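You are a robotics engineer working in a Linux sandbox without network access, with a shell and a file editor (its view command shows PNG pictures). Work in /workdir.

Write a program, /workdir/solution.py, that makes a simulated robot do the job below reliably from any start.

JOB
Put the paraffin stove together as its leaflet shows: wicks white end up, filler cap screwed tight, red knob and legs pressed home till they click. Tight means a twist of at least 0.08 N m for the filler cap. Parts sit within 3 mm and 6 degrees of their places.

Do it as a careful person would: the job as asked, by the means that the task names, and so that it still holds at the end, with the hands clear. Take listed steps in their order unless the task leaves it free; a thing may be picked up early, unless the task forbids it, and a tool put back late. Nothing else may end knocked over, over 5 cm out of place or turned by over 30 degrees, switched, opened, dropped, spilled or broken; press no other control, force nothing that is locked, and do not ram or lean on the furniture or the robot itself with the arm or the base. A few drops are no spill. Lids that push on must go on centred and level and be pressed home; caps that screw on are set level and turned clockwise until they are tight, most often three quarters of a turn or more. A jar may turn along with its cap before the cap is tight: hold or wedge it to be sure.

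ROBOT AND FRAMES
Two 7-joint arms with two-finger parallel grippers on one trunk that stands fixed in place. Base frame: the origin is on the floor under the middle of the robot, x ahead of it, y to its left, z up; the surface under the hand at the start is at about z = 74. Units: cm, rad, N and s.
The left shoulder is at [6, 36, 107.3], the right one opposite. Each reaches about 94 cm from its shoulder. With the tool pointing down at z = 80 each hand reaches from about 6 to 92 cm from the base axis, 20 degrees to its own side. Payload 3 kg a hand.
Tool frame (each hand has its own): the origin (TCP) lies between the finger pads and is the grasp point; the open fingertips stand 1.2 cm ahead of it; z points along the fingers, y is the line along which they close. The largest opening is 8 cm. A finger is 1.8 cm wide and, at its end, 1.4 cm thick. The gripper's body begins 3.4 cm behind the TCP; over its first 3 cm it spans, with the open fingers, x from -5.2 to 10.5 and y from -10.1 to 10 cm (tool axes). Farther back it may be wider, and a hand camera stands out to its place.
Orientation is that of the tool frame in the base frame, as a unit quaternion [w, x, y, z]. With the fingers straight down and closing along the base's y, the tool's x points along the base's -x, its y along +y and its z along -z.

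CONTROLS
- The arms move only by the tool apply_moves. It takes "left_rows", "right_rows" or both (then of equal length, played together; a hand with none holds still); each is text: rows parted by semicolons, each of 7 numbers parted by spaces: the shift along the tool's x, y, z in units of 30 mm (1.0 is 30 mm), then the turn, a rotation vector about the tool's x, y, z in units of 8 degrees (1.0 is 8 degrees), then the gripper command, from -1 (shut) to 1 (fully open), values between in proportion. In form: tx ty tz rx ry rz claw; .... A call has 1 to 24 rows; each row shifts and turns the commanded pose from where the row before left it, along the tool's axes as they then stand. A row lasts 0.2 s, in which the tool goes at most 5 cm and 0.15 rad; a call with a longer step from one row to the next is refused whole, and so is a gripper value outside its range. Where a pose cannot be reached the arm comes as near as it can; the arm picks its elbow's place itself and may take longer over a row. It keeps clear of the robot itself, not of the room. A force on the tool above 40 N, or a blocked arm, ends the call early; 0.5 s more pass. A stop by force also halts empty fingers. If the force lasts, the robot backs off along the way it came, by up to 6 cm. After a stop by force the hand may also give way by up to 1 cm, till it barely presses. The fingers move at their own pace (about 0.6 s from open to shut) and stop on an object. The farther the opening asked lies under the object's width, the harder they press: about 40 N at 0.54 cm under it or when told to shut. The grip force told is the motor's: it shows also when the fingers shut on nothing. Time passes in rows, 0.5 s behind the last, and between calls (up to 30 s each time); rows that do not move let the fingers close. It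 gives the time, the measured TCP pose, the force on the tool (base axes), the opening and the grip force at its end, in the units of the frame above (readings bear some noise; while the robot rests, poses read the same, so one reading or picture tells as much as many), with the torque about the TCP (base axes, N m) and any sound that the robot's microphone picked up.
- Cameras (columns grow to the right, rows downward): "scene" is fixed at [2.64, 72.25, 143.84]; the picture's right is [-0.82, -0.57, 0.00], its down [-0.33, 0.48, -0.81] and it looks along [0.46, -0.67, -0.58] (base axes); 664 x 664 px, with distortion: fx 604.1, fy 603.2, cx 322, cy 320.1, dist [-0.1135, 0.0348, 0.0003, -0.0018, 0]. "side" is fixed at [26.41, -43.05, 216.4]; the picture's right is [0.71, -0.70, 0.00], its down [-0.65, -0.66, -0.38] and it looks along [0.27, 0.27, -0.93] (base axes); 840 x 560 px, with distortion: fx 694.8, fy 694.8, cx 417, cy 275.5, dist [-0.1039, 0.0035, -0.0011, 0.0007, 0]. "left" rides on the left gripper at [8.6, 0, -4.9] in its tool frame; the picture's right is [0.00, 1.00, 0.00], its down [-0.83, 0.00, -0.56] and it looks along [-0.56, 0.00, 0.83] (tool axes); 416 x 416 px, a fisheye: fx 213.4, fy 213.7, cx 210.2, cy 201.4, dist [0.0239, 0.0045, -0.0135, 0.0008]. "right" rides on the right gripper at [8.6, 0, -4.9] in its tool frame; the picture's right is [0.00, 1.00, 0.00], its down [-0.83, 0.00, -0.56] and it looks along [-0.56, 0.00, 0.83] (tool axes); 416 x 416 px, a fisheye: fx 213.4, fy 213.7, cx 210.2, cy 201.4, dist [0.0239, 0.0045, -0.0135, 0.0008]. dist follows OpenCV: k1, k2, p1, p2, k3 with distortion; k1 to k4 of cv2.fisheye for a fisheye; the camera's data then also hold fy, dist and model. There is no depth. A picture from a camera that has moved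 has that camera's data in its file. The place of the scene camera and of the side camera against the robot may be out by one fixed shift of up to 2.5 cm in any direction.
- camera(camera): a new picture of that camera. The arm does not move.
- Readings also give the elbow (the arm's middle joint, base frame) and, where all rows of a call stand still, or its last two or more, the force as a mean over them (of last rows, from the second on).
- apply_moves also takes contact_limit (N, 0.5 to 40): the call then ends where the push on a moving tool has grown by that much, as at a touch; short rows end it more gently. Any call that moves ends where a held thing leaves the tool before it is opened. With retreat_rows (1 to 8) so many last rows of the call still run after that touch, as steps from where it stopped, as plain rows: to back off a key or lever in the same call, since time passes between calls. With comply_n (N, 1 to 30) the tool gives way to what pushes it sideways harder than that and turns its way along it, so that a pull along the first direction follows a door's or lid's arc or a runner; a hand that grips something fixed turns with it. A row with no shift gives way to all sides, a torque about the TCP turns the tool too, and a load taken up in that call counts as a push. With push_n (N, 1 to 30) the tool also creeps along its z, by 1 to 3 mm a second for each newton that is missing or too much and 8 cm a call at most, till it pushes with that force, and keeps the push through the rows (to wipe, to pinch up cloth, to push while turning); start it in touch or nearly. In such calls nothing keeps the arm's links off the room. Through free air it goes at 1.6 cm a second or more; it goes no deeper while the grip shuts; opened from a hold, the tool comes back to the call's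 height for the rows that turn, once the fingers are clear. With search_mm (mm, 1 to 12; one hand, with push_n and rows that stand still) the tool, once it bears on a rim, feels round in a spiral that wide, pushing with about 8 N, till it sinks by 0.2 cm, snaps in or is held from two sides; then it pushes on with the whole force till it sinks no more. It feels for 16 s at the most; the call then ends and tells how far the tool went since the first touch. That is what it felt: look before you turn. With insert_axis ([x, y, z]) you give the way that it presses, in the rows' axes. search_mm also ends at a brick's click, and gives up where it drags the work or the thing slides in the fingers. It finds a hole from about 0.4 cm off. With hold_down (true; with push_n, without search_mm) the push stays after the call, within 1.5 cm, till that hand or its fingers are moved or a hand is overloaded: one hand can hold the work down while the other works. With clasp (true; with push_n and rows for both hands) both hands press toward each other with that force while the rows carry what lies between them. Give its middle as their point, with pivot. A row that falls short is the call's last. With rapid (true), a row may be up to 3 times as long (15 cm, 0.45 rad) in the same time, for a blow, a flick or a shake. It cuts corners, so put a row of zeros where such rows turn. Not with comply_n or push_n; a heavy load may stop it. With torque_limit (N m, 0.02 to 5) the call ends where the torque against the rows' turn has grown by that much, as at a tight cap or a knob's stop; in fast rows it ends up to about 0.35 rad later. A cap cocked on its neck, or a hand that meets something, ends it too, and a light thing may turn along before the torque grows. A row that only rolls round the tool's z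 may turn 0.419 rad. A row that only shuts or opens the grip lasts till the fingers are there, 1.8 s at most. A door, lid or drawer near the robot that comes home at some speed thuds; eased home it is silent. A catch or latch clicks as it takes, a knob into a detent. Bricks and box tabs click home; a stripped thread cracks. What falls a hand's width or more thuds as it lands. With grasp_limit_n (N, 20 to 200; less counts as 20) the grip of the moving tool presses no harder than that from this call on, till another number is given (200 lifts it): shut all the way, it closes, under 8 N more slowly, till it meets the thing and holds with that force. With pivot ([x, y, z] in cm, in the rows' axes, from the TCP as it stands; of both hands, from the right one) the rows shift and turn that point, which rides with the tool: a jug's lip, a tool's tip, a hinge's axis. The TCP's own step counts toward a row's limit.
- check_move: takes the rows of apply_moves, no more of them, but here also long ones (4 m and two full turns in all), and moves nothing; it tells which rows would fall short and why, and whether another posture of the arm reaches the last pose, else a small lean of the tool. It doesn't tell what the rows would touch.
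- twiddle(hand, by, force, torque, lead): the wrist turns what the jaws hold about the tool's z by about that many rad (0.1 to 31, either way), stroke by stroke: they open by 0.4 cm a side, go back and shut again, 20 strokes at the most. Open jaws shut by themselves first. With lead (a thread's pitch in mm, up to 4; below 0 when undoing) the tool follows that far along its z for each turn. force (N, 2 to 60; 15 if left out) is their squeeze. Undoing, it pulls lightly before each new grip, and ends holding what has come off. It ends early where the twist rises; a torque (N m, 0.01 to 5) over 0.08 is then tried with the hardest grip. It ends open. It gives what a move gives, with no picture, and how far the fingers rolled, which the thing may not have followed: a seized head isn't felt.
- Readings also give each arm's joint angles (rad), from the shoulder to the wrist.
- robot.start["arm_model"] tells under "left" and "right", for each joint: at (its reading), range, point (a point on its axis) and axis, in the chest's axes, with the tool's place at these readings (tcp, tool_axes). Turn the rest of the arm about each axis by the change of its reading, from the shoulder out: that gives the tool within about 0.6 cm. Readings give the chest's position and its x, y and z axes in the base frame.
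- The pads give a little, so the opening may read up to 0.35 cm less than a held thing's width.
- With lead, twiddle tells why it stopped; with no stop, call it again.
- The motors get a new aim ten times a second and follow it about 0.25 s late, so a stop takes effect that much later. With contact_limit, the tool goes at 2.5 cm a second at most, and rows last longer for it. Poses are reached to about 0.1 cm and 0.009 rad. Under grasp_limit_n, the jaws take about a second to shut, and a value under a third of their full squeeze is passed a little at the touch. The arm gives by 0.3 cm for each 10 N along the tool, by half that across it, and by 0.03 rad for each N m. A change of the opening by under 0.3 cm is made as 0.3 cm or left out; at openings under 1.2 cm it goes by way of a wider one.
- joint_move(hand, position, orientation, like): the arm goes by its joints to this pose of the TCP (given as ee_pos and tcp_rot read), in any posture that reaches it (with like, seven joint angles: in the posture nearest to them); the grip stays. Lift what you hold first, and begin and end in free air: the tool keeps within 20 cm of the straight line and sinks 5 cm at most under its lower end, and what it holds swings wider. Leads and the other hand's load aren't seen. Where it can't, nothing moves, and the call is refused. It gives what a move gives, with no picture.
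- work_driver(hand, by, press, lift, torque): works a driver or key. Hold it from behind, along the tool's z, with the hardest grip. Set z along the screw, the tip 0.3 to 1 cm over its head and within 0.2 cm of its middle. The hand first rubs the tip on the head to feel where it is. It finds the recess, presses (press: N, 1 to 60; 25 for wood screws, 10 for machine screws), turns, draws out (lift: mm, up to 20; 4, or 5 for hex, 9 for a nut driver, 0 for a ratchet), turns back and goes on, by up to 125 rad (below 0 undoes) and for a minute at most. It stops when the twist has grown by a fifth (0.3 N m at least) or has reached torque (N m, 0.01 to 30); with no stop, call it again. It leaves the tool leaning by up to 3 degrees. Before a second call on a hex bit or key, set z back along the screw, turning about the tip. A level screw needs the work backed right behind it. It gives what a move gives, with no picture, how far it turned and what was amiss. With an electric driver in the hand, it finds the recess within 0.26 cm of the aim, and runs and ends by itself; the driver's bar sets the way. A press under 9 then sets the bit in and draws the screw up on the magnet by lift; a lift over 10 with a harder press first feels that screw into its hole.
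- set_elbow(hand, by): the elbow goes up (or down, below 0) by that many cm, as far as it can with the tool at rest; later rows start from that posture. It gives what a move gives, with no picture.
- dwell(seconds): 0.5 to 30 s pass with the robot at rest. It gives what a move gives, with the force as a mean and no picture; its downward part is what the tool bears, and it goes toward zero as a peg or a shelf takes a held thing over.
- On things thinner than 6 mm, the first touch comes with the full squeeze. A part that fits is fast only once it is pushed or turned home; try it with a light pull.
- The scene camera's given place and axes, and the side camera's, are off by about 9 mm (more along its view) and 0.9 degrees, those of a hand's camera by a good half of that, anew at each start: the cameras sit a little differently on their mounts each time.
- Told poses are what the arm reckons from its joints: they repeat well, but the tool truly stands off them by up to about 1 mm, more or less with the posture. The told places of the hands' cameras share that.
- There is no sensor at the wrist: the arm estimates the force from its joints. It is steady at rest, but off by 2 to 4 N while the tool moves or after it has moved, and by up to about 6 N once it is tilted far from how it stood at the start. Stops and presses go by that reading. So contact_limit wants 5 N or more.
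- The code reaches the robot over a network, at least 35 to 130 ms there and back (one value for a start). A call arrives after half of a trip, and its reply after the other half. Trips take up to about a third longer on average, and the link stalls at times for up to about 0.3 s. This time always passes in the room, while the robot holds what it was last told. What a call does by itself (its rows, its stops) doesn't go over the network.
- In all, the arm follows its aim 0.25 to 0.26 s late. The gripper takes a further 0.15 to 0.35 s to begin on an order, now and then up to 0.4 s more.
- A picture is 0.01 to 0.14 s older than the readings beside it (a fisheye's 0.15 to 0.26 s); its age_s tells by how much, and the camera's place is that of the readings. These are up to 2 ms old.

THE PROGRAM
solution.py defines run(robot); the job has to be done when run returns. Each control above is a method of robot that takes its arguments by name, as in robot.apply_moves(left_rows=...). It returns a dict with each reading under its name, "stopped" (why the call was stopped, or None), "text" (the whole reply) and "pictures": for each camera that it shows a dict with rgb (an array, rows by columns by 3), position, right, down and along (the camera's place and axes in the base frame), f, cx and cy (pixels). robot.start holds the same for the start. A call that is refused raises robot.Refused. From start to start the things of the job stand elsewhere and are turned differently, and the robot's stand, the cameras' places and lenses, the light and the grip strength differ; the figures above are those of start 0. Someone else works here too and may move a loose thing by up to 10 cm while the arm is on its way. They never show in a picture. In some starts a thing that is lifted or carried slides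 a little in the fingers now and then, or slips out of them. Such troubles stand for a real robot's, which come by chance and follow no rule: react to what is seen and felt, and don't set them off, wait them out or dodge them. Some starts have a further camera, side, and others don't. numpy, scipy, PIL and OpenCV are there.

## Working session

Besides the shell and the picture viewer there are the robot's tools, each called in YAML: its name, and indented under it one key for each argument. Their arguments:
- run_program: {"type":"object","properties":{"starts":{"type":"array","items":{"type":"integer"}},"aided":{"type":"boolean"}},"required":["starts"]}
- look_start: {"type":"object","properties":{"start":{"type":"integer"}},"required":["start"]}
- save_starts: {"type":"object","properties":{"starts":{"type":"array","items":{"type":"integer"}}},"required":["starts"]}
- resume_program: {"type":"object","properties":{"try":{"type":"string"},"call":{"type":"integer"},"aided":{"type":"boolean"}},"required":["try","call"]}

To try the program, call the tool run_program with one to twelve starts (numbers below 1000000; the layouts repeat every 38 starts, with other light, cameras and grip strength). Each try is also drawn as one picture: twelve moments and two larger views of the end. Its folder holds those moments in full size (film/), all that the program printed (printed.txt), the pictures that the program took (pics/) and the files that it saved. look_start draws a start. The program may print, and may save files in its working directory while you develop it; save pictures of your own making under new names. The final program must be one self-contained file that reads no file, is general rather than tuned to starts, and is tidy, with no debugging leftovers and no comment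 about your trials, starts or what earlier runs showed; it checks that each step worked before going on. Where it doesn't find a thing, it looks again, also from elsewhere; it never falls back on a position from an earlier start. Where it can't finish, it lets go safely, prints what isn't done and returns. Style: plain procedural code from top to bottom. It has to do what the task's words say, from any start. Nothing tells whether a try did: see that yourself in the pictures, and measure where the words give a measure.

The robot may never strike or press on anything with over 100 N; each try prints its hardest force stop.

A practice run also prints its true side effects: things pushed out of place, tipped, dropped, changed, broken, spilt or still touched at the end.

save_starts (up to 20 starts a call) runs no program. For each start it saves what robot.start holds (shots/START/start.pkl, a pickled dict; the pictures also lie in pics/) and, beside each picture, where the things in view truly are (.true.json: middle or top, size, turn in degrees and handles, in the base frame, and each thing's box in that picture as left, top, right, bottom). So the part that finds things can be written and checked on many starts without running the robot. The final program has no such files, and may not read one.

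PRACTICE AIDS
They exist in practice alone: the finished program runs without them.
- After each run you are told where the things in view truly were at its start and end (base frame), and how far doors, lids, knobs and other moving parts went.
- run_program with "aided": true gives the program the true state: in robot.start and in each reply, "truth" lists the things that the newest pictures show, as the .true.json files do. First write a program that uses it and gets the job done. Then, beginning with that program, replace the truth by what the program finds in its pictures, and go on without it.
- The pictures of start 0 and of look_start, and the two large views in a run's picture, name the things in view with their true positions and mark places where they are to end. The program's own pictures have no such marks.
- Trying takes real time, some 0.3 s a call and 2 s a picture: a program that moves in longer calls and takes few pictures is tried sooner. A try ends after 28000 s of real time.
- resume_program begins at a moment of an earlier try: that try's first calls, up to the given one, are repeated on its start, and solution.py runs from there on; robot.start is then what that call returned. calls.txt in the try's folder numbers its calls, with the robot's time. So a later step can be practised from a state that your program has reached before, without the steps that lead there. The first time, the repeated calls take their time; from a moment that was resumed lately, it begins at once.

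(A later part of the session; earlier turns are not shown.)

```bash
cd /workdir; cat src/j_work.py
```

```text
# ---------------------------------------------------------------- taking a part
# state['held'] is the name of the part in the hand and its pose in the tool's frame, or None.

def is_holding(hand, name):
    width = PARTS[name]['width']
    return state['jaws'][hand] == 0 and -min(0.35, 0.6 * width) < read(hand, 'opening') - width < 0.18


def last_look(hand, name, source, over):
    """Makes sure that the part is still there and corrects its place across the line of sight."""
    middle, solids = middle_of(name, source), room(source)
    poses = [over] + [view_pose(over[0], easy_yaw(hand, middle) + yaw, 0.0, 2.0) for yaw in (0, -0.8, 0.8, -1.6, 1.6, -2.4, 2.4)]
    free = [pose for pose in poses if distances(np.linspace(placed(pose, LENS), middle, 40)[:-3], solids).min() > 0.4]
    if free and free[0] is not over:
        shot = view(hand, free[0])
    else:
        go(hand, over)
        shot = look(hand)
    seen, quality = fit([shot], outline_at(name, source), source, [1.0, 1.0, 0.01, 1e-3, 1e-3, 1e-3],
                        (8, 6, 4, 3, 2, 2), screens_but(name))
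    note('pick', name, seen[0], 'shift', seen[0] - source[0], round(quality, 2))
    if quality < 0.8 * PARTS[name]['sure'] or norm(seen[0] - source[0]) > 0.9:
        raise Trouble('the %s is not where it was' % name)
    across = unit(np.cross(UP, middle - shot['eye']))
    return source[0] + across * ((seen[0] - source[0]) @ across), source[1]


def pick(hand, name, source, pose):
    inside = compose(inverse(pose), source)
    use(hand)
    jaws(hand, open_gap(name))
    seen = last_look(hand, name, source, hover_over(name, source, pose))
    pose = compose(seen, inverse(inside))
    state['tried'].append(pose)
    if norm(tool(hand)[0] - hover_over(name, seen, pose)[0]) > 1.0:
        go(hand, hover_over(name, seen, pose))
    move(hand, hover_over(name, seen, pose))
    for height in (1.0, 0.0):
        lower(hand, raised(pose, height), 0.5, 12)
    jaws(hand, 0.0)
    note('grip', read(hand, 'opening'))
    if not is_holding(hand, name):
        raise Trouble('the fingers did not close on the %s' % name)
    state['loose'][name] = [other for other in state['loose'][name] if other is not source]
    state['held'], state['taken from'] = (name, inside), seen


def in_hand(shot):
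    """A picture with its camera's place, and what can hide the held part, given in the tool's frame."""
    p, R = inverse(shot['tool'])
    screens = [(p + R @ foot, R @ axis, *size) for foot, axis, *size in screens_but(None)]
    return {**shot, 'eye': p + R @ shot['eye'], 'axes': R @ shot['axes'], 'screens': screens}


def past_held(shot):
    """A picture with the held part masked out."""
    clear = shot['clear'].copy()
    if state['held'] and state['held'][0] != 'pan support':
        name, inside = state['held']
        pixels = project(shot, placed(compose(shot['tool'], inside), hull_of(name)))
        cv2.fillConvexPoly(clear, cv2.convexHull(pixels.astype(np.int32)), 0)
    return {**shot, 'clear': cv2.erode(clear, np.ones((5, 5), np.uint8))}


def refit_held(hand, shots, knocked=False):
    """Corrects the held part's pose in the hand: it may have slid along its axis and, if it lay or was knocked, have turned."""
    name, inside = state['held']
    if not is_holding(hand, name):
        raise Trouble('the %s has slipped out of the fingers' % name)
    slack = [0.3, 0.05, 0.3, 0.08, 0.08, 0.08] if 'wall' in PARTS[name] else [0.1, 0.02, 0.1, 0.003, 0.03, 0.003]
    if name == 'leg' and not knocked and not has_fallen(name, state['taken from']):
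        slack[4] = 0.002
    guesses = [(inside[0] - slide * inside[1][:, 2], inside[1]) for slide in (0.0, -0.5, 0.5, 1.0, 1.5, 2.0)]
    tips = UP * (name in RACKED and tilt_of(state['taken from']) > 1.0)
    for sag in (-0.24, -0.16, -0.08, 0.08, 0.16, 0.24) if tips.any() else ():
        guesses.append(compose((tips, turn([0.0, sag, 0.0])), (inside[0] - tips, inside[1])))
    shots = [in_hand(shot) for shot in shots]
    fits = [fit(shots, outline_of(name, True), guess, slack, (8, 6, 4, 3, 2, 2), about=(tips, EYE)) for guess in guesses]
    pose, quality = max(fits, key=lambda result: result[1] + 0.12 * (result is fits[0]))
    change = compose(pose, inverse(inside))
    note('held', change[0], turn_of(change[1]), round(quality, 2))
    if quality > 0.7 * PARTS[name]['sure']:
        state['held'] = name, pose


def let_go(hand):
    """Opens the fingers a little and lifts them off."""
    if state['jaws'][hand] == 0:
        jaws(hand, read(hand, 'opening') + 1.0)
    state['held'] = None
    move(hand, raised(tool(hand), 5.0), step=0.8)


def press(hand, force, rows, **options):
    """Pushes straight down with the given force."""
    stopped = play(hand, still(rows), push_n=force, insert_axis=list(-tool(hand)[1][2]), **options)['stopped']
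    if stopped and 'search_mm' not in options:
        raise Trouble(stopped)


def ease(hand, force):
    """Takes back what the arm has given under a push."""
    play(hand, rows_through(hand, [raised(tool(hand), 0.028 * force)], 0.3) + still(1))


def put_down(hand, pose, resting):
    """Sets the held part down off the stove, where it is expected to come to rest."""
    name = state['held'][0]
    go(hand, raised(pose, 3.0))
    touch(hand, raised(pose, 1.0), 0.5, 8)
    touch(hand, raised(pose, -0.5), 0.2, 5)
    if any(norm(resting[0] - hole) < 1.0 for _, hole in state['racks']) and height_over(hand, pose) > 0.7:
        press(hand, 8, 4, search_mm=5)
        if height_over(hand, pose) > PARTS[name]['rack'][2] - 0.3:
            raise Trouble('the %s does not go back into its rack' % name)
    note('down', tool(hand)[0] - pose[0])
    let_go(hand)
    state['loose'][name].append(resting)


# ---------------------------------------------------------------- putting a part on the stove

def refit_tank(shots):
    """Corrects the tank's pose as these pictures show it; tells whether they show it near where it was."""
    p, R = state['tank']
    pose, quality = fit([past_held(shot) for shot in shots], tank_outline, (at_height(p, BOARD), spun(bearing(R[:, 0]))),
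                        [0.5, 0.5, 0.05, 1e-4, 1e-4, 0.02], (8, 6, 4, 3, 2, 2), screens_but(None)[1:])
    note('tank', pose[0], 'shift', pose[0] - p, round(bearing(pose[1][:, 0]) - bearing(R[:, 0]), 4), round(quality, 2))
    if quality > 0.4:
        state['tank'] = pose
    return quality > 0.4


def find_tank_again(hand):
    for round_ in range(3):
        middle = tank_middle([past_held(shot) for shot in round_tank(hand, state['tank'][0], 22.0, round_)])[0]
        if fit_tank([past_held(shot) for shot in round_tank(hand, middle, 13.0, round_)]):
            return
    raise Trouble('the tank was not found again')


def round_tank(hand, middle, distance, round_):
    """Pictures of the tank from three sides."""
    yaws = easy_yaw(hand, middle) + 0.2 * round_ + vec(-1.9, 0.0, 1.9)
    return [view(hand, eye_pose(at_height(middle, 101.0) - distance * flat(yaw), yaw, 0.0)) for yaw in yaws]


def overview_pose(hand, item, over):
    """A second place from which the camera sees the seat past the held part."""
    name = item[0]
    yaw, easy = yaw_and_lean(hand, over)[0], easy_yaw(hand, over[0])
    if name == 'leg' and angle(-UP, over[1][:, 2]) > 0.6:
        return raised(over, 8.0)
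    if name == 'leg':
        yaws = [easy + wrap(bearing(state['tank'][0] - seat_of(item)) + by - easy) for by in (-0.6, 0.0, 0.6)]
        yaw = max(yaws, key=lambda other: min(abs(other - yaw), 0.8) - 9.0 * (abs(other - easy) > 2.5))
        return at_height(seat_of(item), over[0][2]), upright(yaw)
    ahead = 7.0 + PARTS[name]['radius'] * ('wall' in PARTS[name])
    return view_pose(at_height(state['tank'][0], over[0][2]), yaw, ahead, 4.0)


def aim(item, R):
    """The tool's pose, turned about as R is, that sets the held part upright on its seat."""
    foot, axes = state['held'][1]
    R = swing(R @ axes[:, 2], UP) @ R
    if item[0] == 'pan support':
        R = spun(wrap(3 * (bearing(home_of(item)[1][:, 0]) - bearing(R @ axes[:, 0]))) / 3) @ R
    return seat_of(item) - R @ foot, R


def line_up(hand, item, put, knocked):
    """Brings the held part over its seat, by what the camera shows of both; returns the tool's pose for the seat."""
    hover = PARTS[item[0]]['hover']
    for _ in range(3):
        shots = [view(hand, overview_pose(hand, item, raised(put, hover)))]
        if has_fallen(item[0], state['taken from']):
            refit_held(hand, shots)
            put = aim(item, put[1])
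        go(hand, raised(put, hover))
        shots.append(look(hand))
        refit_held(hand, shots, knocked)
        if refit_tank(shots):
            put = aim(item, put[1])
            move(hand, raised(put, hover))
            return put
        find_tank_again(hand)
        put = way_home(hand, item)
    raise Trouble('the tank cannot be made out')


def insert(hand, item, put, aside):
    """Lowers the held part into its guide, feeling round for it if need be; tells whether it has gone in.

    A leg may hang lower in the fingers than it seems to, and then only its click tells.
    """
    part, is_leg = PARTS[item[0]], item[0] == 'leg'
    depth = part['entry'] - part['seat']
    put = put[0] + aside * unit(at_height(put[1][:, 0], 0.0)), put[1]
    if not touch(hand, raised(put, depth + 1.2), 0.5, 8) and not touch(hand, raised(put, depth + 0.5), 0.3, 8):
        spy('over', item[0], hand)
        touch(hand, raised(put, -0.4), 0.2, 5)
    note('touch', tool(hand)[0] - put[0])
    if height_over(hand, put) > depth + (2.8 if is_leg else 0.6):
        return False
    for force, options in [(9, {}), (9, {'search_mm': 4})] + [(22, {})] * is_leg:
        if height_over(hand, put) > part['caught'] and 'snap' not in state['heard']:
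            press(hand, force, 6, **options)
            note('search', options, tool(hand)[0] - put[0], brief())
    return height_over(hand, put) <= part['caught'] or 'snap' in state['heard']


def click_home(hand, item):
    """Presses until the part clicks; where no click is heard, a light pull tells whether it is fast."""
    for force in (16, 22, 28):
        if 'snap' not in state['heard']:
            press(hand, force, 6)
            note('press', force, tool(hand)[0], state['heard'].split())
    press(hand, 14, 3)
    ease(hand, 14)
    if 'snap' not in state['heard']:
        pressed = tool(hand)
        if not touch(hand, raised(pressed, 0.6), 0.1, 7):
            raise Trouble('the %s did not click' % item[0])
        move(hand, pressed, step=0.2)
    state['fast'].add(item)


def collar_rise(shots, foot):
    """How far the upper end of a wick's brass lies above where it would with the wick at this foot; FAR for no wick."""
    heights, profile = np.arange(2.0, 6.0, 0.1), 0.0
    for shot in shots:
        front = foot + 0.4 * unit(at_height(camera(shot)[0] - foot, 0.0))
        profile = profile + sample(tint(shot, 'brass'), project(shot, front + np.outer(heights, UP))) / len(shots)
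    fall = profile[:-4] - profile[4:]
    return heights[2 + np.argmax(fall)] - 3.55 if fall.max() > 0.22 else FAR


def over_seat(item, yaw):
    return view_pose(seat_of(item) + UP * PARTS[item[0]]['height'], yaw, 1.0, 6.0)


def inspect(hand, item, height):
    """Looks at a seat from several sides. A part that is home counts as done; of one that is only near, the pose is returned."""
    name, part = item[0], PARTS[item[0]]
    yaw, easy = yaw_and_lean(hand, tool(hand))[0], easy_yaw(hand, tool(hand)[0])
    shots = [look(hand)]
    state['done'].add(item)
    for by in (1.3, 2.4, 0.6):
        shots.append(view(hand, over_seat(item, yaw - math.copysign(by, yaw - easy))))
        refit_tank(shots)
        home = raised(home_of(item), height - part['seat'])
        rises = [min(collar_rise(shots, home[0]), 1.5)] if name == 'wick' else [0.0, 0.7, 1.4]
        fits = [fit_part(shots, name, raised(home, z), [0.2, 0.2, 0.3, 0.03, 0.03, 0.03]) for z in rises]
        pose, quality = max(fits, key=lambda result: result[1] - 0.1 * norm(result[0][0] - home[0]))
        off = middle_of(name, pose) - middle_of(name, home)
        note('home', off, round(tilt_of(pose), 3), round(quality, 2), round(rises[0], 2))
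        spy('end', name, hand)
        if name in CLICKING:
            sits = item in state['fast']
        elif name == 'wick':
            sits = abs(rises[0]) < 0.3
        else:
            sits = quality > 0.42 and np.abs(off).max() < 0.4 and tilt_of(pose) < 0.08
        if sits:
            return None
    state['done'].remove(item)
    if part['places'] == [MIDDLE]:
        fits += [fit_part(shots, name, raised(home, z), FREE, (16, 12, 8, 6, 4, 3, 2, 2)) for z in (0.5, 1.5)]
    pose, quality = max(fits, key=lambda result: result[1] - 0.1 * norm(result[0][0] - home[0]))
    note('NOTE stray', pose[0] - home[0], round(tilt_of(pose), 3), [round(q, 2) for _, q in fits])
    return pose if quality > 0.42 else None


def check_home(hand, item, height):
    inspect(hand, item, height)
    if item not in state['done']:
        raise Trouble('the %s does not sit in its place' % item[0])


def look_on_stove(item):
    """A part that has slipped or has not gone home may be on the stove; returns its pose if it has to be taken again."""
    name, hand = item[0], nearer_hand(seat_of(item))
    state['loose'][name] = [pose for pose in state['loose'][name] if not is_on_stove(pose)]
    state['done'].add(item)
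    view(hand, over_seat(item, easy_yaw(hand, seat_of(item)) + 1.0))
    pose = inspect(hand, item, PARTS[name]['seat'])
    if pose:
        state['loose'][name] = [pose] + state['loose'][name][:missing(name) - 1]
    return pose


def put_on(hand, item, put):
    """Sets the held part into its guide; where it does not go in, it is lined up anew and tried a little aside."""
    for attempt, aside in enumerate((0.0, 0.0, 0.5, -0.5)):
        put = line_up(hand, item, put, attempt > 0)
        if insert(hand, item, put, aside):
            return
        move(hand, raised(tool(hand), 3.0), step=0.5)
    raise Trouble('the %s does not go into its place' % item[0])


def screw(hand, pose):
    """Turns the cap stroke by stroke until it is tight; one that binds at once is cocked and is turned back."""
    for _ in range(32):
        reply = call('twiddle', hand=hand, by=STROKE, force=15, torque=0.13, lead=2)
        state['turned'] += float(reply['fingers rolled'])
        if reply['stopped']:
            note('screw', round(state['turned'], 1), reply['stopped'], tool(hand)[0] - pose[0])
        if 'rose to the torque' in str(reply['stopped']):
            if state['turned'] > 4.0:
                state['jaws'][hand] = float(read(hand, 'opening'))
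                return
            call('twiddle', hand=hand, by=-state['turned'] - 0.3, force=30, lead=-2)
            state['turned'] = 0.0
            jaws(hand, open_gap('filler cap'))
        state['jaws'][hand] = float(read(hand, 'opening'))
        move(hand, (at_height(pose[0], tool(hand)[0][2]), pose[1]), contact_limit=15)
    raise Trouble('the filler cap does not get tight')


def tighten(item, attempt):
    """Screws the cap down that sits on the neck."""
    name, solids = item[0], room()
    ways = [(cost + height + 0.5 * (hand != state['hand']), hand, pose) for hand in SIDE for height in (1.8, 2.0, 2.2, 2.5)
            for cost, pose in ways_to_hold(hand, name, home_of(item), grip_of((0, 0), height, 0.0, 0.0), open_gap(name), solids,
                                           (0.0, STROKE / 2, STROKE))]
    if not ways:
        raise Trouble('the filler cap is out of reach')
    _, hand, pose = min(ways, key=lambda way: way[0])
    note('PLAN', ('tighten', 0), hand, 'lean 0', pose[0] - seat_of(item))
    grip = compose(inverse(state['tank']), pose)
    if not refit_tank(round_tank(hand, state['tank'][0], 13.0, attempt)):
        find_tank_again(hand)
    pose = compose(state['tank'], grip)
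    state['tried'].append(pose)
    jaws(hand, open_gap(name))
    go(hand, raised(pose, 3.0))
    lower(hand, pose, 0.5, 12)
    jaws(hand, 0.0)
    if not is_holding(hand, name):
        raise Trouble('the fingers did not close on the filler cap')
    screw(hand, pose)
    let_go(hand)
    check_home(hand, item, PARTS[name]['home'])
    state['tight'] = True


def draw_tank_near():
    """Slides the tank a little towards the robot, by a leg socket, if its neck is beyond the reach of both hands."""
    neck = on_tank(NECK)
    hand = nearer_hand(neck + vec(0.0, 3.0, 0.0))
    if min(norm((neck - shoulder(each))[:2]) for each in SIDE) < 79.2:
        return
    way = min(4.5, norm((neck - shoulder(hand))[:2]) - 78.0) * unit(at_height(shoulder(hand) - neck, 0.0))
    socket = max((on_tank(place) for place in SOCKETS), key=lambda point: point @ way)
    yaw = bearing(socket - state['tank'][0])
    pose = at_height(socket, BOARD + 6.8), upright(easy_yaw(hand, socket) + wrap(2 * (yaw - easy_yaw(hand, socket))) / 2)
    use(hand)
    jaws(hand, 3.8)
    go(hand, raised(pose, 3.0))
    lower(hand, pose, 0.4, 12)
    jaws(hand, 0.0)
    note('NOTE socket', read(hand, 'opening'))
    move(hand, (pose[0] + way, pose[1]), step=0.3, contact_limit=25)
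    let_go(hand)
    state['tank'] = state['tank'][0] + way, state['tank'][1]
    find_tank_again(hand)


# ---------------------------------------------------------------- the job

def choose(item, source):
    """A plan for the part, and the pose in which it will rest on the board if it cannot go to the stove at once."""
    name = item[0]
    direct = not (name in SQUAT and tilt_of(source) > 0.1)
    plan = direct and workable(name, source, plans(name, source, home_of(item), True), PARTS[name]['hover'])
    options = [(plan, None)] * bool(plan)
    if not plan or name in SQUAT and plan[0] > 4.0:
        options += plan_rest(item, source)
    if not options:
        raise Trouble('there is no way to take the %s' % name)
    return min(options, key=lambda option: option[0][0] + 1.5 * bool(option[1]))


def bring_on(item, source):
    """Takes a part to its place on the stove or to a rest on the way there."""
    name = item[0]
    plan, resting = choose(item, source)
    tell_plan(item if resting is None else ('rest', resting[0]), source, plan)
    _, hand, _, grip_pose, put = plan
    pick(hand, name, source, grip_pose)
    state['heard'] = ''
    off = source[0] - seat_of(item)
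    if name not in CLICKING or norm(off[:2]) > 0.4 or off[2] > PARTS[name]['caught']:
        move(hand, raised(tool(hand), 3.0), step=0.6)
        if resting:
            return put_down(hand, put, resting)
        put_on(hand, item, put)
    if name in CLICKING:
        click_home(hand, item)
    let_go(hand)
    check_home(hand, item, PARTS[name]['seat'])


def put_back(hand, attempt):
    """Sets the held part down where it came from or, failing that, on a free place as it rested there."""
    name, inside = state['held']
    resting = state['taken from']
    touch(hand, raised(tool(hand), 2.5), 0.5, 16)
    if attempt:
        spot = free_spots(name, resting)[attempt - 1]
        turned = spun(yaw_and_lean(hand, tool(hand))[0] - yaw_and_lean(hand, compose(resting, inverse(inside)))[0])
        resting = lying_pose(name, spot, bearing(turned @ resting[1][:, 2])) if tilt_of(resting) > 1.0 else (spot, turned)
    put_down(hand, compose(resting, inverse(inside)), resting)


def recover():
    """Gets the working hand empty and clear."""
    hand = state['hand']
    for attempt in range(4):
        if state['held'] and is_holding(hand, state['held'][0]):
            try_to(put_back, hand, attempt)
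    if state['held']:
        state['loose'][state['held'][0]].append(state['taken from'])
    try_to(let_go, hand)


def try_to(step, *arguments):
    try:
        step(*arguments)
    except Trouble as trouble:
        print('Passing over:', trouble)


def insist(step, *arguments, attempts=6):
    """Tries a step until it works; the step is told how often it has failed."""
    for attempt in range(attempts):
        try:
            return step(*arguments, attempt)
        except Trouble as trouble:
            print('Trying again:', trouble)
            note('TROUBLE', arguments, trouble, brief())
            recover()
    raise Trouble('too many tries have failed')


def get_to_know(hand, attempt):
    pictures = state['robot'].start['pictures']
    middle = state['tank'][0] if 'tank' in state else tank_middle([make_shot(each, pictures[each]) for each in SIDE])[0]
    calibrate(hand, middle)


def prepare(attempt):
    survey()
    if any(len(state['loose'][name]) < missing(name) for name in PARTS):
        survey()
    draw_tank_near()


def assemble(item, attempt):
    """Gets one part home; after a failure it first looks where things are now."""
    stray = attempt and look_on_stove(item)
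    if attempt and not stray and item not in state['done']:
        survey()
    for _ in range(6):
        if item in state['done']:
            state['tried'], state['held high'] = [], set()
            return
        bring_on(item, stray or locate(item[0], attempt))
        stray = None
    raise Trouble('the %s cannot be brought to the stove' % item[0])


def run(robot):
    state.update(robot=robot, reading=robot.start, heard='', hand='left', held=None, done=set(), fast=set(), racks=[], tried=[], tight=False, turned=0.0,
                 surveys=0, loose={name: [] for name in PARTS}, jaws={hand: 8.0 for hand in SIDE}, mount={hand: np.zeros(6) for hand in SIDE},
                 balance={hand: np.ones(3, np.float32) for hand in SIDE})
    state['held high'] = set()
    items = [(name, k) for name in PARTS for k in range(len(PARTS[name]['places']))]
    try:
        if not resume():
            for hand in SIDE:
                insist(get_to_know, hand, attempts=2)
            insist(prepare, attempts=2)
            checkpoint()
        for item in items:
            if item not in state['done']:
                insist(assemble, item, attempts=ATTEMPTS)
                if item[0] == 'filler cap':
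                    insist(tighten, item, attempts=3)
                checkpoint()
    except Trouble as trouble:
        print('Stopped:', trouble)
    for hand in (state['hand'], OTHER[state['hand']]):
        try_to(park, hand)
    undone = [name for name in PARTS if missing(name) or name == 'filler cap' and not state['tight']]
    print('Not done: ' + ', '.join(undone) if undone else 'The stove is put together.')
```

```bash
cd /workdir; ls runs | tail -5; ls runs/044_start36 | head -20 | tr '\n' ' '; echo; grep -h -B3 "TROUBLE.*\(left the tool\|slipped\)" runs/0[234]*/log.txt | grep -v "^--" | cut -c1-170 | tail -60
```

```text
044_start33
044_start34
044_start35
044_start36
044_start37
calls.txt cp_00.pkl film film.png joints.txt log.txt p001.pkl p002.pkl p003.pkl p004.pkl p005.pkl p006.pkl p007.pkl p008.pkl p009.pkl p010.pkl p011.pkl p012.pkl p013.pkl p014.pkl 
 327 p49 PLAN ('filler cap', 0) left cost 2.77 src [46.77 11.76 75.2 ] tilt 0.00 grip [0.   0.   2.15] lean 0.00 yaws -1.12 -0.22 stretch 39.7 70.2
 334 p50 pick filler cap [46.77 11.77 75.2 ] shift [-0.01  0.01 -0.  ] 0.79
 340 p50 grip 2.83
 343 p50 TROUBLE (('filler cap', 0),) stopped in row 8 (left hand): the held thing left the tool; the commanded pose is now the measured one 
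 116 p23 PLAN ('rest', array([48.61,  8.95, 75.2 ])) left cost 3.07 src [52.99 24.08 75.2 ] tilt 0.00 grip [0.07 0.   2.14] lean 0.15 yaws -0.62 -1.22 stretch 43.5 45.1
 125 p24 pick filler cap [52.97 24.12 75.2 ] shift [-0.02  0.04 -0.  ] 0.64
 132 p24 grip 2.83
 133 p24 TROUBLE (('filler cap', 0),) stopped in row 7 (left hand): the held thing left the tool; the commanded pose is now the measured one 
 122 p23 PLAN ('rest', array([46.88, 11.64, 75.2 ])) right cost 4.94 src [43.85 36.13 74.46] tilt 0.43 grip [0.24 0.   2.51] lean 0.30 yaws 3.66 1.92 stretch 68.4 58.0
 135 p24 pick filler cap [43.8  36.13 74.46] shift [-0.05  0.   -0.  ] 0.93
 142 p24 grip 2.83
 146 p24 TROUBLE (('filler cap', 0),) stopped in row 7 (right hand): the held thing left the tool; the commanded pose is now the measured one heard: thud
1031 p117 PLAN ('leg', 0) left cost 0.50 src [44.77 44.79 75.2 ] tilt 0.00 grip [ 0.   0.  10.3] lean 0.00 yaws -0.98 -1.25 stretch 31.0 49.2
1036 p118 pick leg [44.8  44.75 75.2 ] shift [ 0.03 -0.05 -0.  ] 0.88
1044 p118 grip 1.14
1047 p118 TROUBLE (('leg', 0),) stopped in row 4 (left hand): the held thing left the tool; the commanded pose is now the measured one 
 792 p84 PLAN ('inner sleeve', 0) right cost 0.74 src [ 42.56 -30.52  75.2 ] tilt 0.00 grip [0.  0.  7.2] lean 0.00 yaws 0.91 1.47 stretch 28.5 66.8
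 801 p85 pick inner sleeve [ 42.56 -30.51  75.2 ] shift [-0.01  0.01  0.  ] 0.57
 808 p85 grip 5.6
 812 p85 TROUBLE (('inner sleeve', 0),) stopped in row 4 (right hand): the held thing left the tool; the commanded pose is now the measured one 
1240 p139 PLAN ('pan support', 0) left cost 0.77 src [68.78 45.85 75.22] tilt 0.00 grip [4.3 0.  2. ] lean 0.00 yaws -0.26 -1.67 stretch 59.5 52.9
1250 p140 pick pan support [68.79 45.84 75.22] shift [ 0.01 -0.01 -0.  ] 0.74
1257 p140 grip 0.39
1258 p140 TROUBLE (('pan support', 0),) stopped in row 7 (left hand): the held thing left the tool; the commanded pose is now the measured one 
 989 p110 PLAN ('outer sleeve', 0) right cost 0.62 src [ 61.73 -12.48  75.2 ] tilt 0.00 grip [0.   5.12 7.2 ] lean 0.00 yaws 1.43 1.49 stretch 47.5 56.6
 997 p111 pick outer sleeve [ 61.69 -12.49  75.2 ] shift [-0.04 -0.    0.  ] 0.72
1004 p111 grip 0.29
1007 p111 TROUBLE (('outer sleeve', 0),) stopped in row 4 (right hand): the held thing left the tool; the commanded pose is now the measured one 
1103 p117 PLAN ('leg', 2) left cost 0.64 src [45.59 46.16 75.2 ] tilt 0.00 grip [ 0.   0.  10.3] lean 0.00 yaws -0.48 -0.16 stretch 32.1 40.1
1108 p118 pick leg [45.65 46.17 75.2 ] shift [ 0.06  0.   -0.  ] 0.68
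1116 p118 grip 1.12
1129 p120 TROUBLE (('leg', 2),) the leg has slipped out of the fingers 
1136 p115 PLAN ('leg', 2) left cost 1.27 src [48.56 34.16 75.2 ] tilt 0.00 grip [ 0.   0.  10.3] lean 0.00 yaws -0.84 -0.22 stretch 33.8 48.5
1143 p116 pick leg [48.55 34.19 75.2 ] shift [-0.    0.03 -0.  ] 0.66
1151 p116 grip 1.09
1166 p118 TROUBLE (('leg', 2),) the leg has slipped out of the fingers 
 216 p27 PLAN ('filler cap', 0) left cost 1.04 src [42.33 16.72 75.2 ] tilt 0.00 grip [0.   0.   1.45] lean 0.00 yaws -1.15 -1.85 stretch 33.8 51.7
 230 p28 pick filler cap [42.28 16.81 75.19] shift [-0.04  0.09 -0.  ] 0.92
 236 p28 grip 2.9
 241 p28 TROUBLE (('filler cap', 0),) stopped in row 11 (left hand): the held thing left the tool; the commanded pose is now the measured one 
```

```bash
cd /workdir; cat dev.py; cat /tmp/v.py; cat rs.sh; cat sm.py
```

```text
import pickle, glob, json, sys, time
for _f in sorted(glob.glob('/workdir/src/[a-z]_*.py')): exec(compile(open(_f).read(), _f, 'exec'))
np.set_printoptions(precision=3, suppress=True, linewidth=160)
state.update(done=set(), mount={h: np.zeros(6) for h in SIDE}, balance={h: np.ones(3, np.float32) for h in SIDE})
def load(f, setstate=False):
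    s = pickle.load(open(f, 'rb'))
    h = s['hand']; q = Rotation.from_matrix(s['tool'][1]).as_quat()
    state['reading'] = {h + '_tcp_rot': [q[3], *q[:3]], h + '_ee_pos': s['tool'][0], h + '_opening': s['gap']}
    pic = dict(rgb=s['raw'], position=s['eye'], right=s['axes'][:, 0], down=s['axes'][:, 1], along=s['axes'][:, 2], f=s['focus'][0], fy=s['focus'][1], cx=s['centre'][0], cy=s['centre'][1], dist=s['lens'])
    if setstate:
        state['mount'] = dict(s['mount']); state['done'] = set(s['done'])
        if s['tank'] is not None: state['tank'] = s['tank']
    o = make_shot(h, pic); o['raw'] = s['raw']; o['truth'] = s.get('truth'); o['name'] = f.split('/')[-1][:-4]; o['extra'] = s.get('extra'); return o
def truth(s):
    T = {}
    for f in sorted(glob.glob(f'/workdir/shots/{s % 38}/pics/*.true.json')):
        for t in json.load(open(f))['things']: T[(t['name'], tuple(t['centre']))] = t
    return list(T.values())
def draw(shot, items=(), sc=2, at=None, half=60):
    im = cv2.resize(np.ascontiguousarray(shot['raw'][:, :, ::-1]), None, fx=sc, fy=sc, interpolation=cv2.INTER_CUBIC)
    for outline, (p, R) in items:
        for c in outline((camera(shot)[0] - p) @ R):
            for u in project(shot, p + c[2] @ R.T): cv2.circle(im, tuple((((u + 0.5) * sc - 0.5) * 16).astype(int)), 12, (255, 0, 255), -1, cv2.LINE_AA, 4)
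    if at is not None:
        u = project(shot, at) * sc; im = cv2.getRectSubPix(im, (int(2 * half * sc), int(2 * half * sc)), (float(u[0]), float(u[1])))
    cv2.putText(im, shot['name'], (4, 14), 0, 0.45, (0, 255, 255), 1)
    return im
def show(ims, cols, out='/workdir/pics/v.png'):
    h = max(i.shape[0] for i in ims); w = max(i.shape[1] for i in ims)
    ims = [cv2.copyMakeBorder(i, 0, h - i.shape[0], 0, w - i.shape[1], 0) for i in ims]
    while len(ims) % cols: ims.append(np.zeros_like(ims[0]))
    cv2.imwrite(out, np.vstack([np.hstack(ims[i:i + cols]) for i in range(0, len(ims), cols)]))
def dataset(s, run='008', fresh=False):
    """per-hand calibration; returns cal+survey shots"""
    import os
    d = f'/workdir/runs/{run}_start{s}'; cache = f'/tmp/cal_{run}_{s}.pkl'
    state['mount'] = {h: np.zeros(6) for h in SIDE}; state['done'] = set(); state['tanks'] = {}
    state['balance'] = {h: np.ones(3, np.float32) for h in SIDE}
    if os.path.exists(cache) and not fresh: state.update(pickle.load(open(cache, 'rb')))
    else:
        for h in SIDE:
            cal = [load(f'{d}/cal_{h}{k}.pkl') for k in range(5)]
            c, sc = tank_middle(cal[:1]); yaw = tank_yaw(cal[:1], c)
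            state['tank'], q = fit(cal, tank_outline, (at_height(c, BOARD), turn(UP * yaw)), [2, 2, 0.02, 0.001, 0.001, 0.1], (16, 12, 8, 6, 4, 3, 2, 2, 2), mount=True)
            state['tanks'][h] = state['tank']; state['q_' + h] = (round(sc, 2), round(q, 2))
            state['balance'][h] = white_balance(cal, state['tank'][0])
        pickle.dump({k: state[k] for k in ('mount', 'tanks', 'tank', 'balance')}, open(cache, 'wb'))
    return [load(f'{d}/cal_{h}0.pkl') for h in SIDE] + [load(f'{d}/sv_{h}{k}.pkl') for h in SIDE for k in range(3)]
STARTS = (0, 4, 5, 8, 13, 14, 16, 18, 20, 23, 28)
TN = {'filler cap': 'filler cap', 'wick': 'wick', 'leg': 'stove leg', 'inner sleeve': 'inner flame sleeve', 'outer sleeve': 'outer flame sleeve', 'heat shield': 'heat shield', 'pan support': 'pan support', 'red knob': 'xx'}
FN = {'filler cap': 'cap', 'wick': 'wicks', 'leg': 'legs', 'inner sleeve': 'inner', 'outer sleeve': 'outer', 'heat shield': 'shield', 'pan support': 'pan', 'red knob': 'knob'}
def trues(s, name): return [t for t in truth(s) if t['name'] == TN[name]]
def scene(s):
    import os
    shots = dataset(s); c = f'/tmp/board_{s}.pkl'
    if not os.path.exists(c):
        state['board'], q = find_board(shots); pickle.dump((state['board'], find_leaflet(shots)[1:]), open(c, 'wb'))
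    state['board'], state['leaflet'] = pickle.load(open(c, 'rb'))
    return shots
def note(*a): print(*a)
def spy(*a): pass
def cp(d, n=0):
    import os
    d = glob.glob('/workdir/runs/%s*' % d)[0]
    state.update(pickle.load(open('%s/cp_%02d.pkl' % (d, n), 'rb'))); return d
def pic(d, n, setstate=True):
    f = glob.glob('/workdir/runs/%s*' % d)[0] + '/p%03d.pkl' % n
    s = pickle.load(open(f, 'rb'))
    if setstate: state.update(s['state'])
    o = load(f); o['name'] = 'p%d' % n; return o
def fake_robot():
    global in_reach, use, is_aloft, tool
    is_aloft = lambda p: False
    tool = lambda h, t=tool: t(h) if h + "_ee_pos" in state.get("reading", {}) else (UP * 100, DOWN)
    use = lambda hand: None
    state.setdefault('tried', [])
    in_reach = lambda hand, poses: all(stretch(hand, p) < 71.6 for p in poses)
def tell_plan(item, source, plan):
    c, hand, grip, pk, pt = plan
    note('PLAN', item, hand, 'cost %.2f' % c, 'src', source[0].round(1), 'tilt %.2f' % tilt_of(source), 'grip', grip[0].round(1), 'lean %.2f' % angle(-UP, grip[1][:, 2]),
         'yaws %.2f %.2f' % (yaw_and_lean(hand, pk)[0], yaw_and_lean(hand, pt)[0]), 'stretch %.1f %.1f' % (stretch(hand, pk), stretch(hand, pt)))
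exec(open('/workdir/dev.py').read())
d=sys.argv[1]; sc=float(sys.argv[2]); cols=int(sys.argv[3])
show([draw(pic(d,int(n)),sc=sc) for n in sys.argv[4:]],cols)
#!/bin/bash
# rs.sh run_dir n : prepares a resume from checkpoint n, prints the call number
t=$(grep -E "checkpoint $2\$" /workdir/runs/$1/log.txt | tail -1 | awk '{print $1}'); echo "$1 $2" > /workdir/resume.txt
awk -v t=$t '$2<t+0.55{n=$1; l=$0} END{print l}' /workdir/runs/$1/calls.txt
import sys,glob,re,numpy as np
# anomalies in the logs of a run
def nums(t): return [float(v) for v in re.findall(r'-?\d+\.?\d*(?:e-?\d+)?',t)]
for d in sorted(glob.glob('/workdir/runs/%s*'%sys.argv[1]),key=lambda d:int(d.split('start')[-1])):
    L=open(d+'/log.txt').read().split('\n'); out=[]; cur=''; n=0
    for l in L:
        m=re.match(r'\s*(\d+) (p\d+) (.*)',l)
        if not m: continue
        t,p,b=m.groups(); b=b.strip(); bad=False
        if b.startswith('checkpoint'): n=int(b.split()[1])
        if b.startswith('PLAN'): cur=re.search(r"\('([a-z ]+)'",b).group(1); bad=cur=='rest' or float(re.search(r'lean (\S+)',b).group(1))>.6
        if b.startswith(('TROUBLE','end ','NOTE')) or 'search_mm' in b: bad=True
        if b.startswith('spy over') and 'thought [' in b and '[] thought' not in b:
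            a,c=b.split('thought'); a=nums(a); c=nums(c); e=np.abs(np.array(a[:3])-c[:3]); bad=0.2<e.max()<5 or a[3]>3
        if b.startswith('spy end') and '[] thought' not in b: bad=nums(b.split('thought')[0])[3]>2
        if b.startswith('pick'): v=nums(b.split('shift')[1]); bad=max(map(abs,v[:3]))>.3 or v[3]<.45
        if b.startswith('held'): v=nums(b); bad=max(map(abs,v[:3]))>.25 or max(map(abs,v[3:6]))>.06 or v[6]<.35
        if b.startswith('tank') and 'shift' in b: v=nums(b.split('shift')[1]); bad=max(map(abs,v[:3]))>.2 or v[4]<.5
        if b.startswith('home'): v=nums(b); bad=max(map(abs,v[:2]))>.25 or abs(v[2]+(.4 if cur=='filler cap' else 0))>.25 or v[3]>.05 or v[4]<.35
        if bad: out.append('  %s %s %s: %s'%(t,p,cur[:6],re.sub(r'\s+',' ',b)[:170]))
    print('==',d.split('/')[-1],'done',n); print('\n'.join(out[:int(sys.argv[2]) if len(sys.argv)>2 else 14]))
```

```bash
cd /workdir; sed -n '/PLAN/,$p' runs/044_start36/log.txt | cut -c1-200 | head -30; python3 /tmp/v.py 044_start36 1.0 3 29 30 31
```

```text
 151 p23 PLAN ('rest', array([42.3 , 16.83, 75.2 ])) right cost 2.36 src [37.78 19.28 74.71] tilt 0.51 grip [0.04 0.   1.7 ] lean 0.15 yaws 0.46 1.40 stretch 52.9 58.9
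 153 p23 unwind [ 1.04 -0.35  0.01  2.11  0.01  1.39  0.59] [ 28.03   3.25 119.99] None None
 162 p24 pick filler cap [37.7  19.26 74.71] shift [-0.07 -0.02 -0.  ] 0.51
 169 p24 grip 2.91
 185 p24 down [-0.07  0.04 -0.1 ]
 195 p24 unwind [-0.68 -0.73  0.02  2.35  0.01  1.52 -0.67] [ 31.95 -56.   121.98] None None
 198 p24 unwind [ 0.5  -0.35  0.01  2.1   0.    1.39 -2.48] [ 45.53  14.39 119.98] None None
 216 p27 stock filler cap [42.33, 16.72, 75.2] t0.00 q0.51 s0.88;
 216 p27 PLAN ('filler cap', 0) left cost 1.04 src [42.33 16.72 75.2 ] tilt 0.00 grip [0.   0.   1.45] lean 0.00 yaws -1.15 -1.85 stretch 33.8 51.7
 230 p28 pick filler cap [42.28 16.81 75.19] shift [-0.04  0.09 -0.  ] 0.92
 236 p28 grip 2.9
 241 p28 TROUBLE (('filler cap', 0),) stopped in row 11 (left hand): the held thing left the tool; the commanded pose is now the measured one 
 250 p28 unwind [-0.68 -0.73  0.01  2.35  0.01  1.52 -0.67] [ 31.92  56.   121.99] None None
 253 p28 unwind [ 0.6  -0.35  0.01  2.11  0.    1.38 -1.78] [ 42.77 -10.01 119.99] None None
 263 p31 tank [52.81 -0.13 75.17] shift [-0.04  0.   -0.04] 0.0047 0.59
 263 p31 home [-0.06  0.26  0.33] 0.002 0.21 0.0
 263 p31   spy end [([44.1, 1.9, 81.9], 90)] thought  [([52.9, -0.1, 79.1], -86.0)]
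 268 p32 tank [52.82 -0.11 75.2 ] shift [0.02 0.02 0.02] -0.0036 0.61
 268 p32 home [0.05 0.11 0.6 ] 0.001 0.19 0.0
 268 p32   spy end [([44.1, 1.9, 81.9], 90)] thought  [([52.9, -0.1, 79.1], -86.0)]
 274 p33 tank [52.84 -0.11 75.18] shift [ 0.02  0.   -0.02] -0.0005 0.62
 274 p33 home [0.03 0.07 0.63] 0.0 0.16 0.0
 274 p33   spy end [([44.1, 1.9, 81.9], 90)] thought  [([52.9, -0.1, 79.1], -86.0)]
 274 p33 NOTE stray [0.03 0.07 0.63] 0.0 [0.16, 0.16, 0.14]
 298 p38 unwind [-0.68 -0.73  0.01  2.35  0.01  1.52 -0.66] [ 31.98 -56.04 121.94] None None
 301 p38 unwind [ 0.45 -0.35  0.01  2.11  0.    1.38  0.46] [ 46.32  16.02 120.02] None None
 317 p43 tank [52.84 -0.13 75.22] shift [ 0.   -0.02  0.04] -0.0013 0.75
 317 p43 stock filler cap [50.91, -22.82, 76.67] t1.57 q0.26 s0.08; [44.76, -25.18, 76.67] t1.57 q0.21 s0.08;
 317 p43 stock red knob [49.29, 42.31, 75.2] t0.00 q0.70 s0.89;
 317 p43 rod wick [ 50.78 -29.78  78.44] 3 [0.49, 0.47, 0.48]
```

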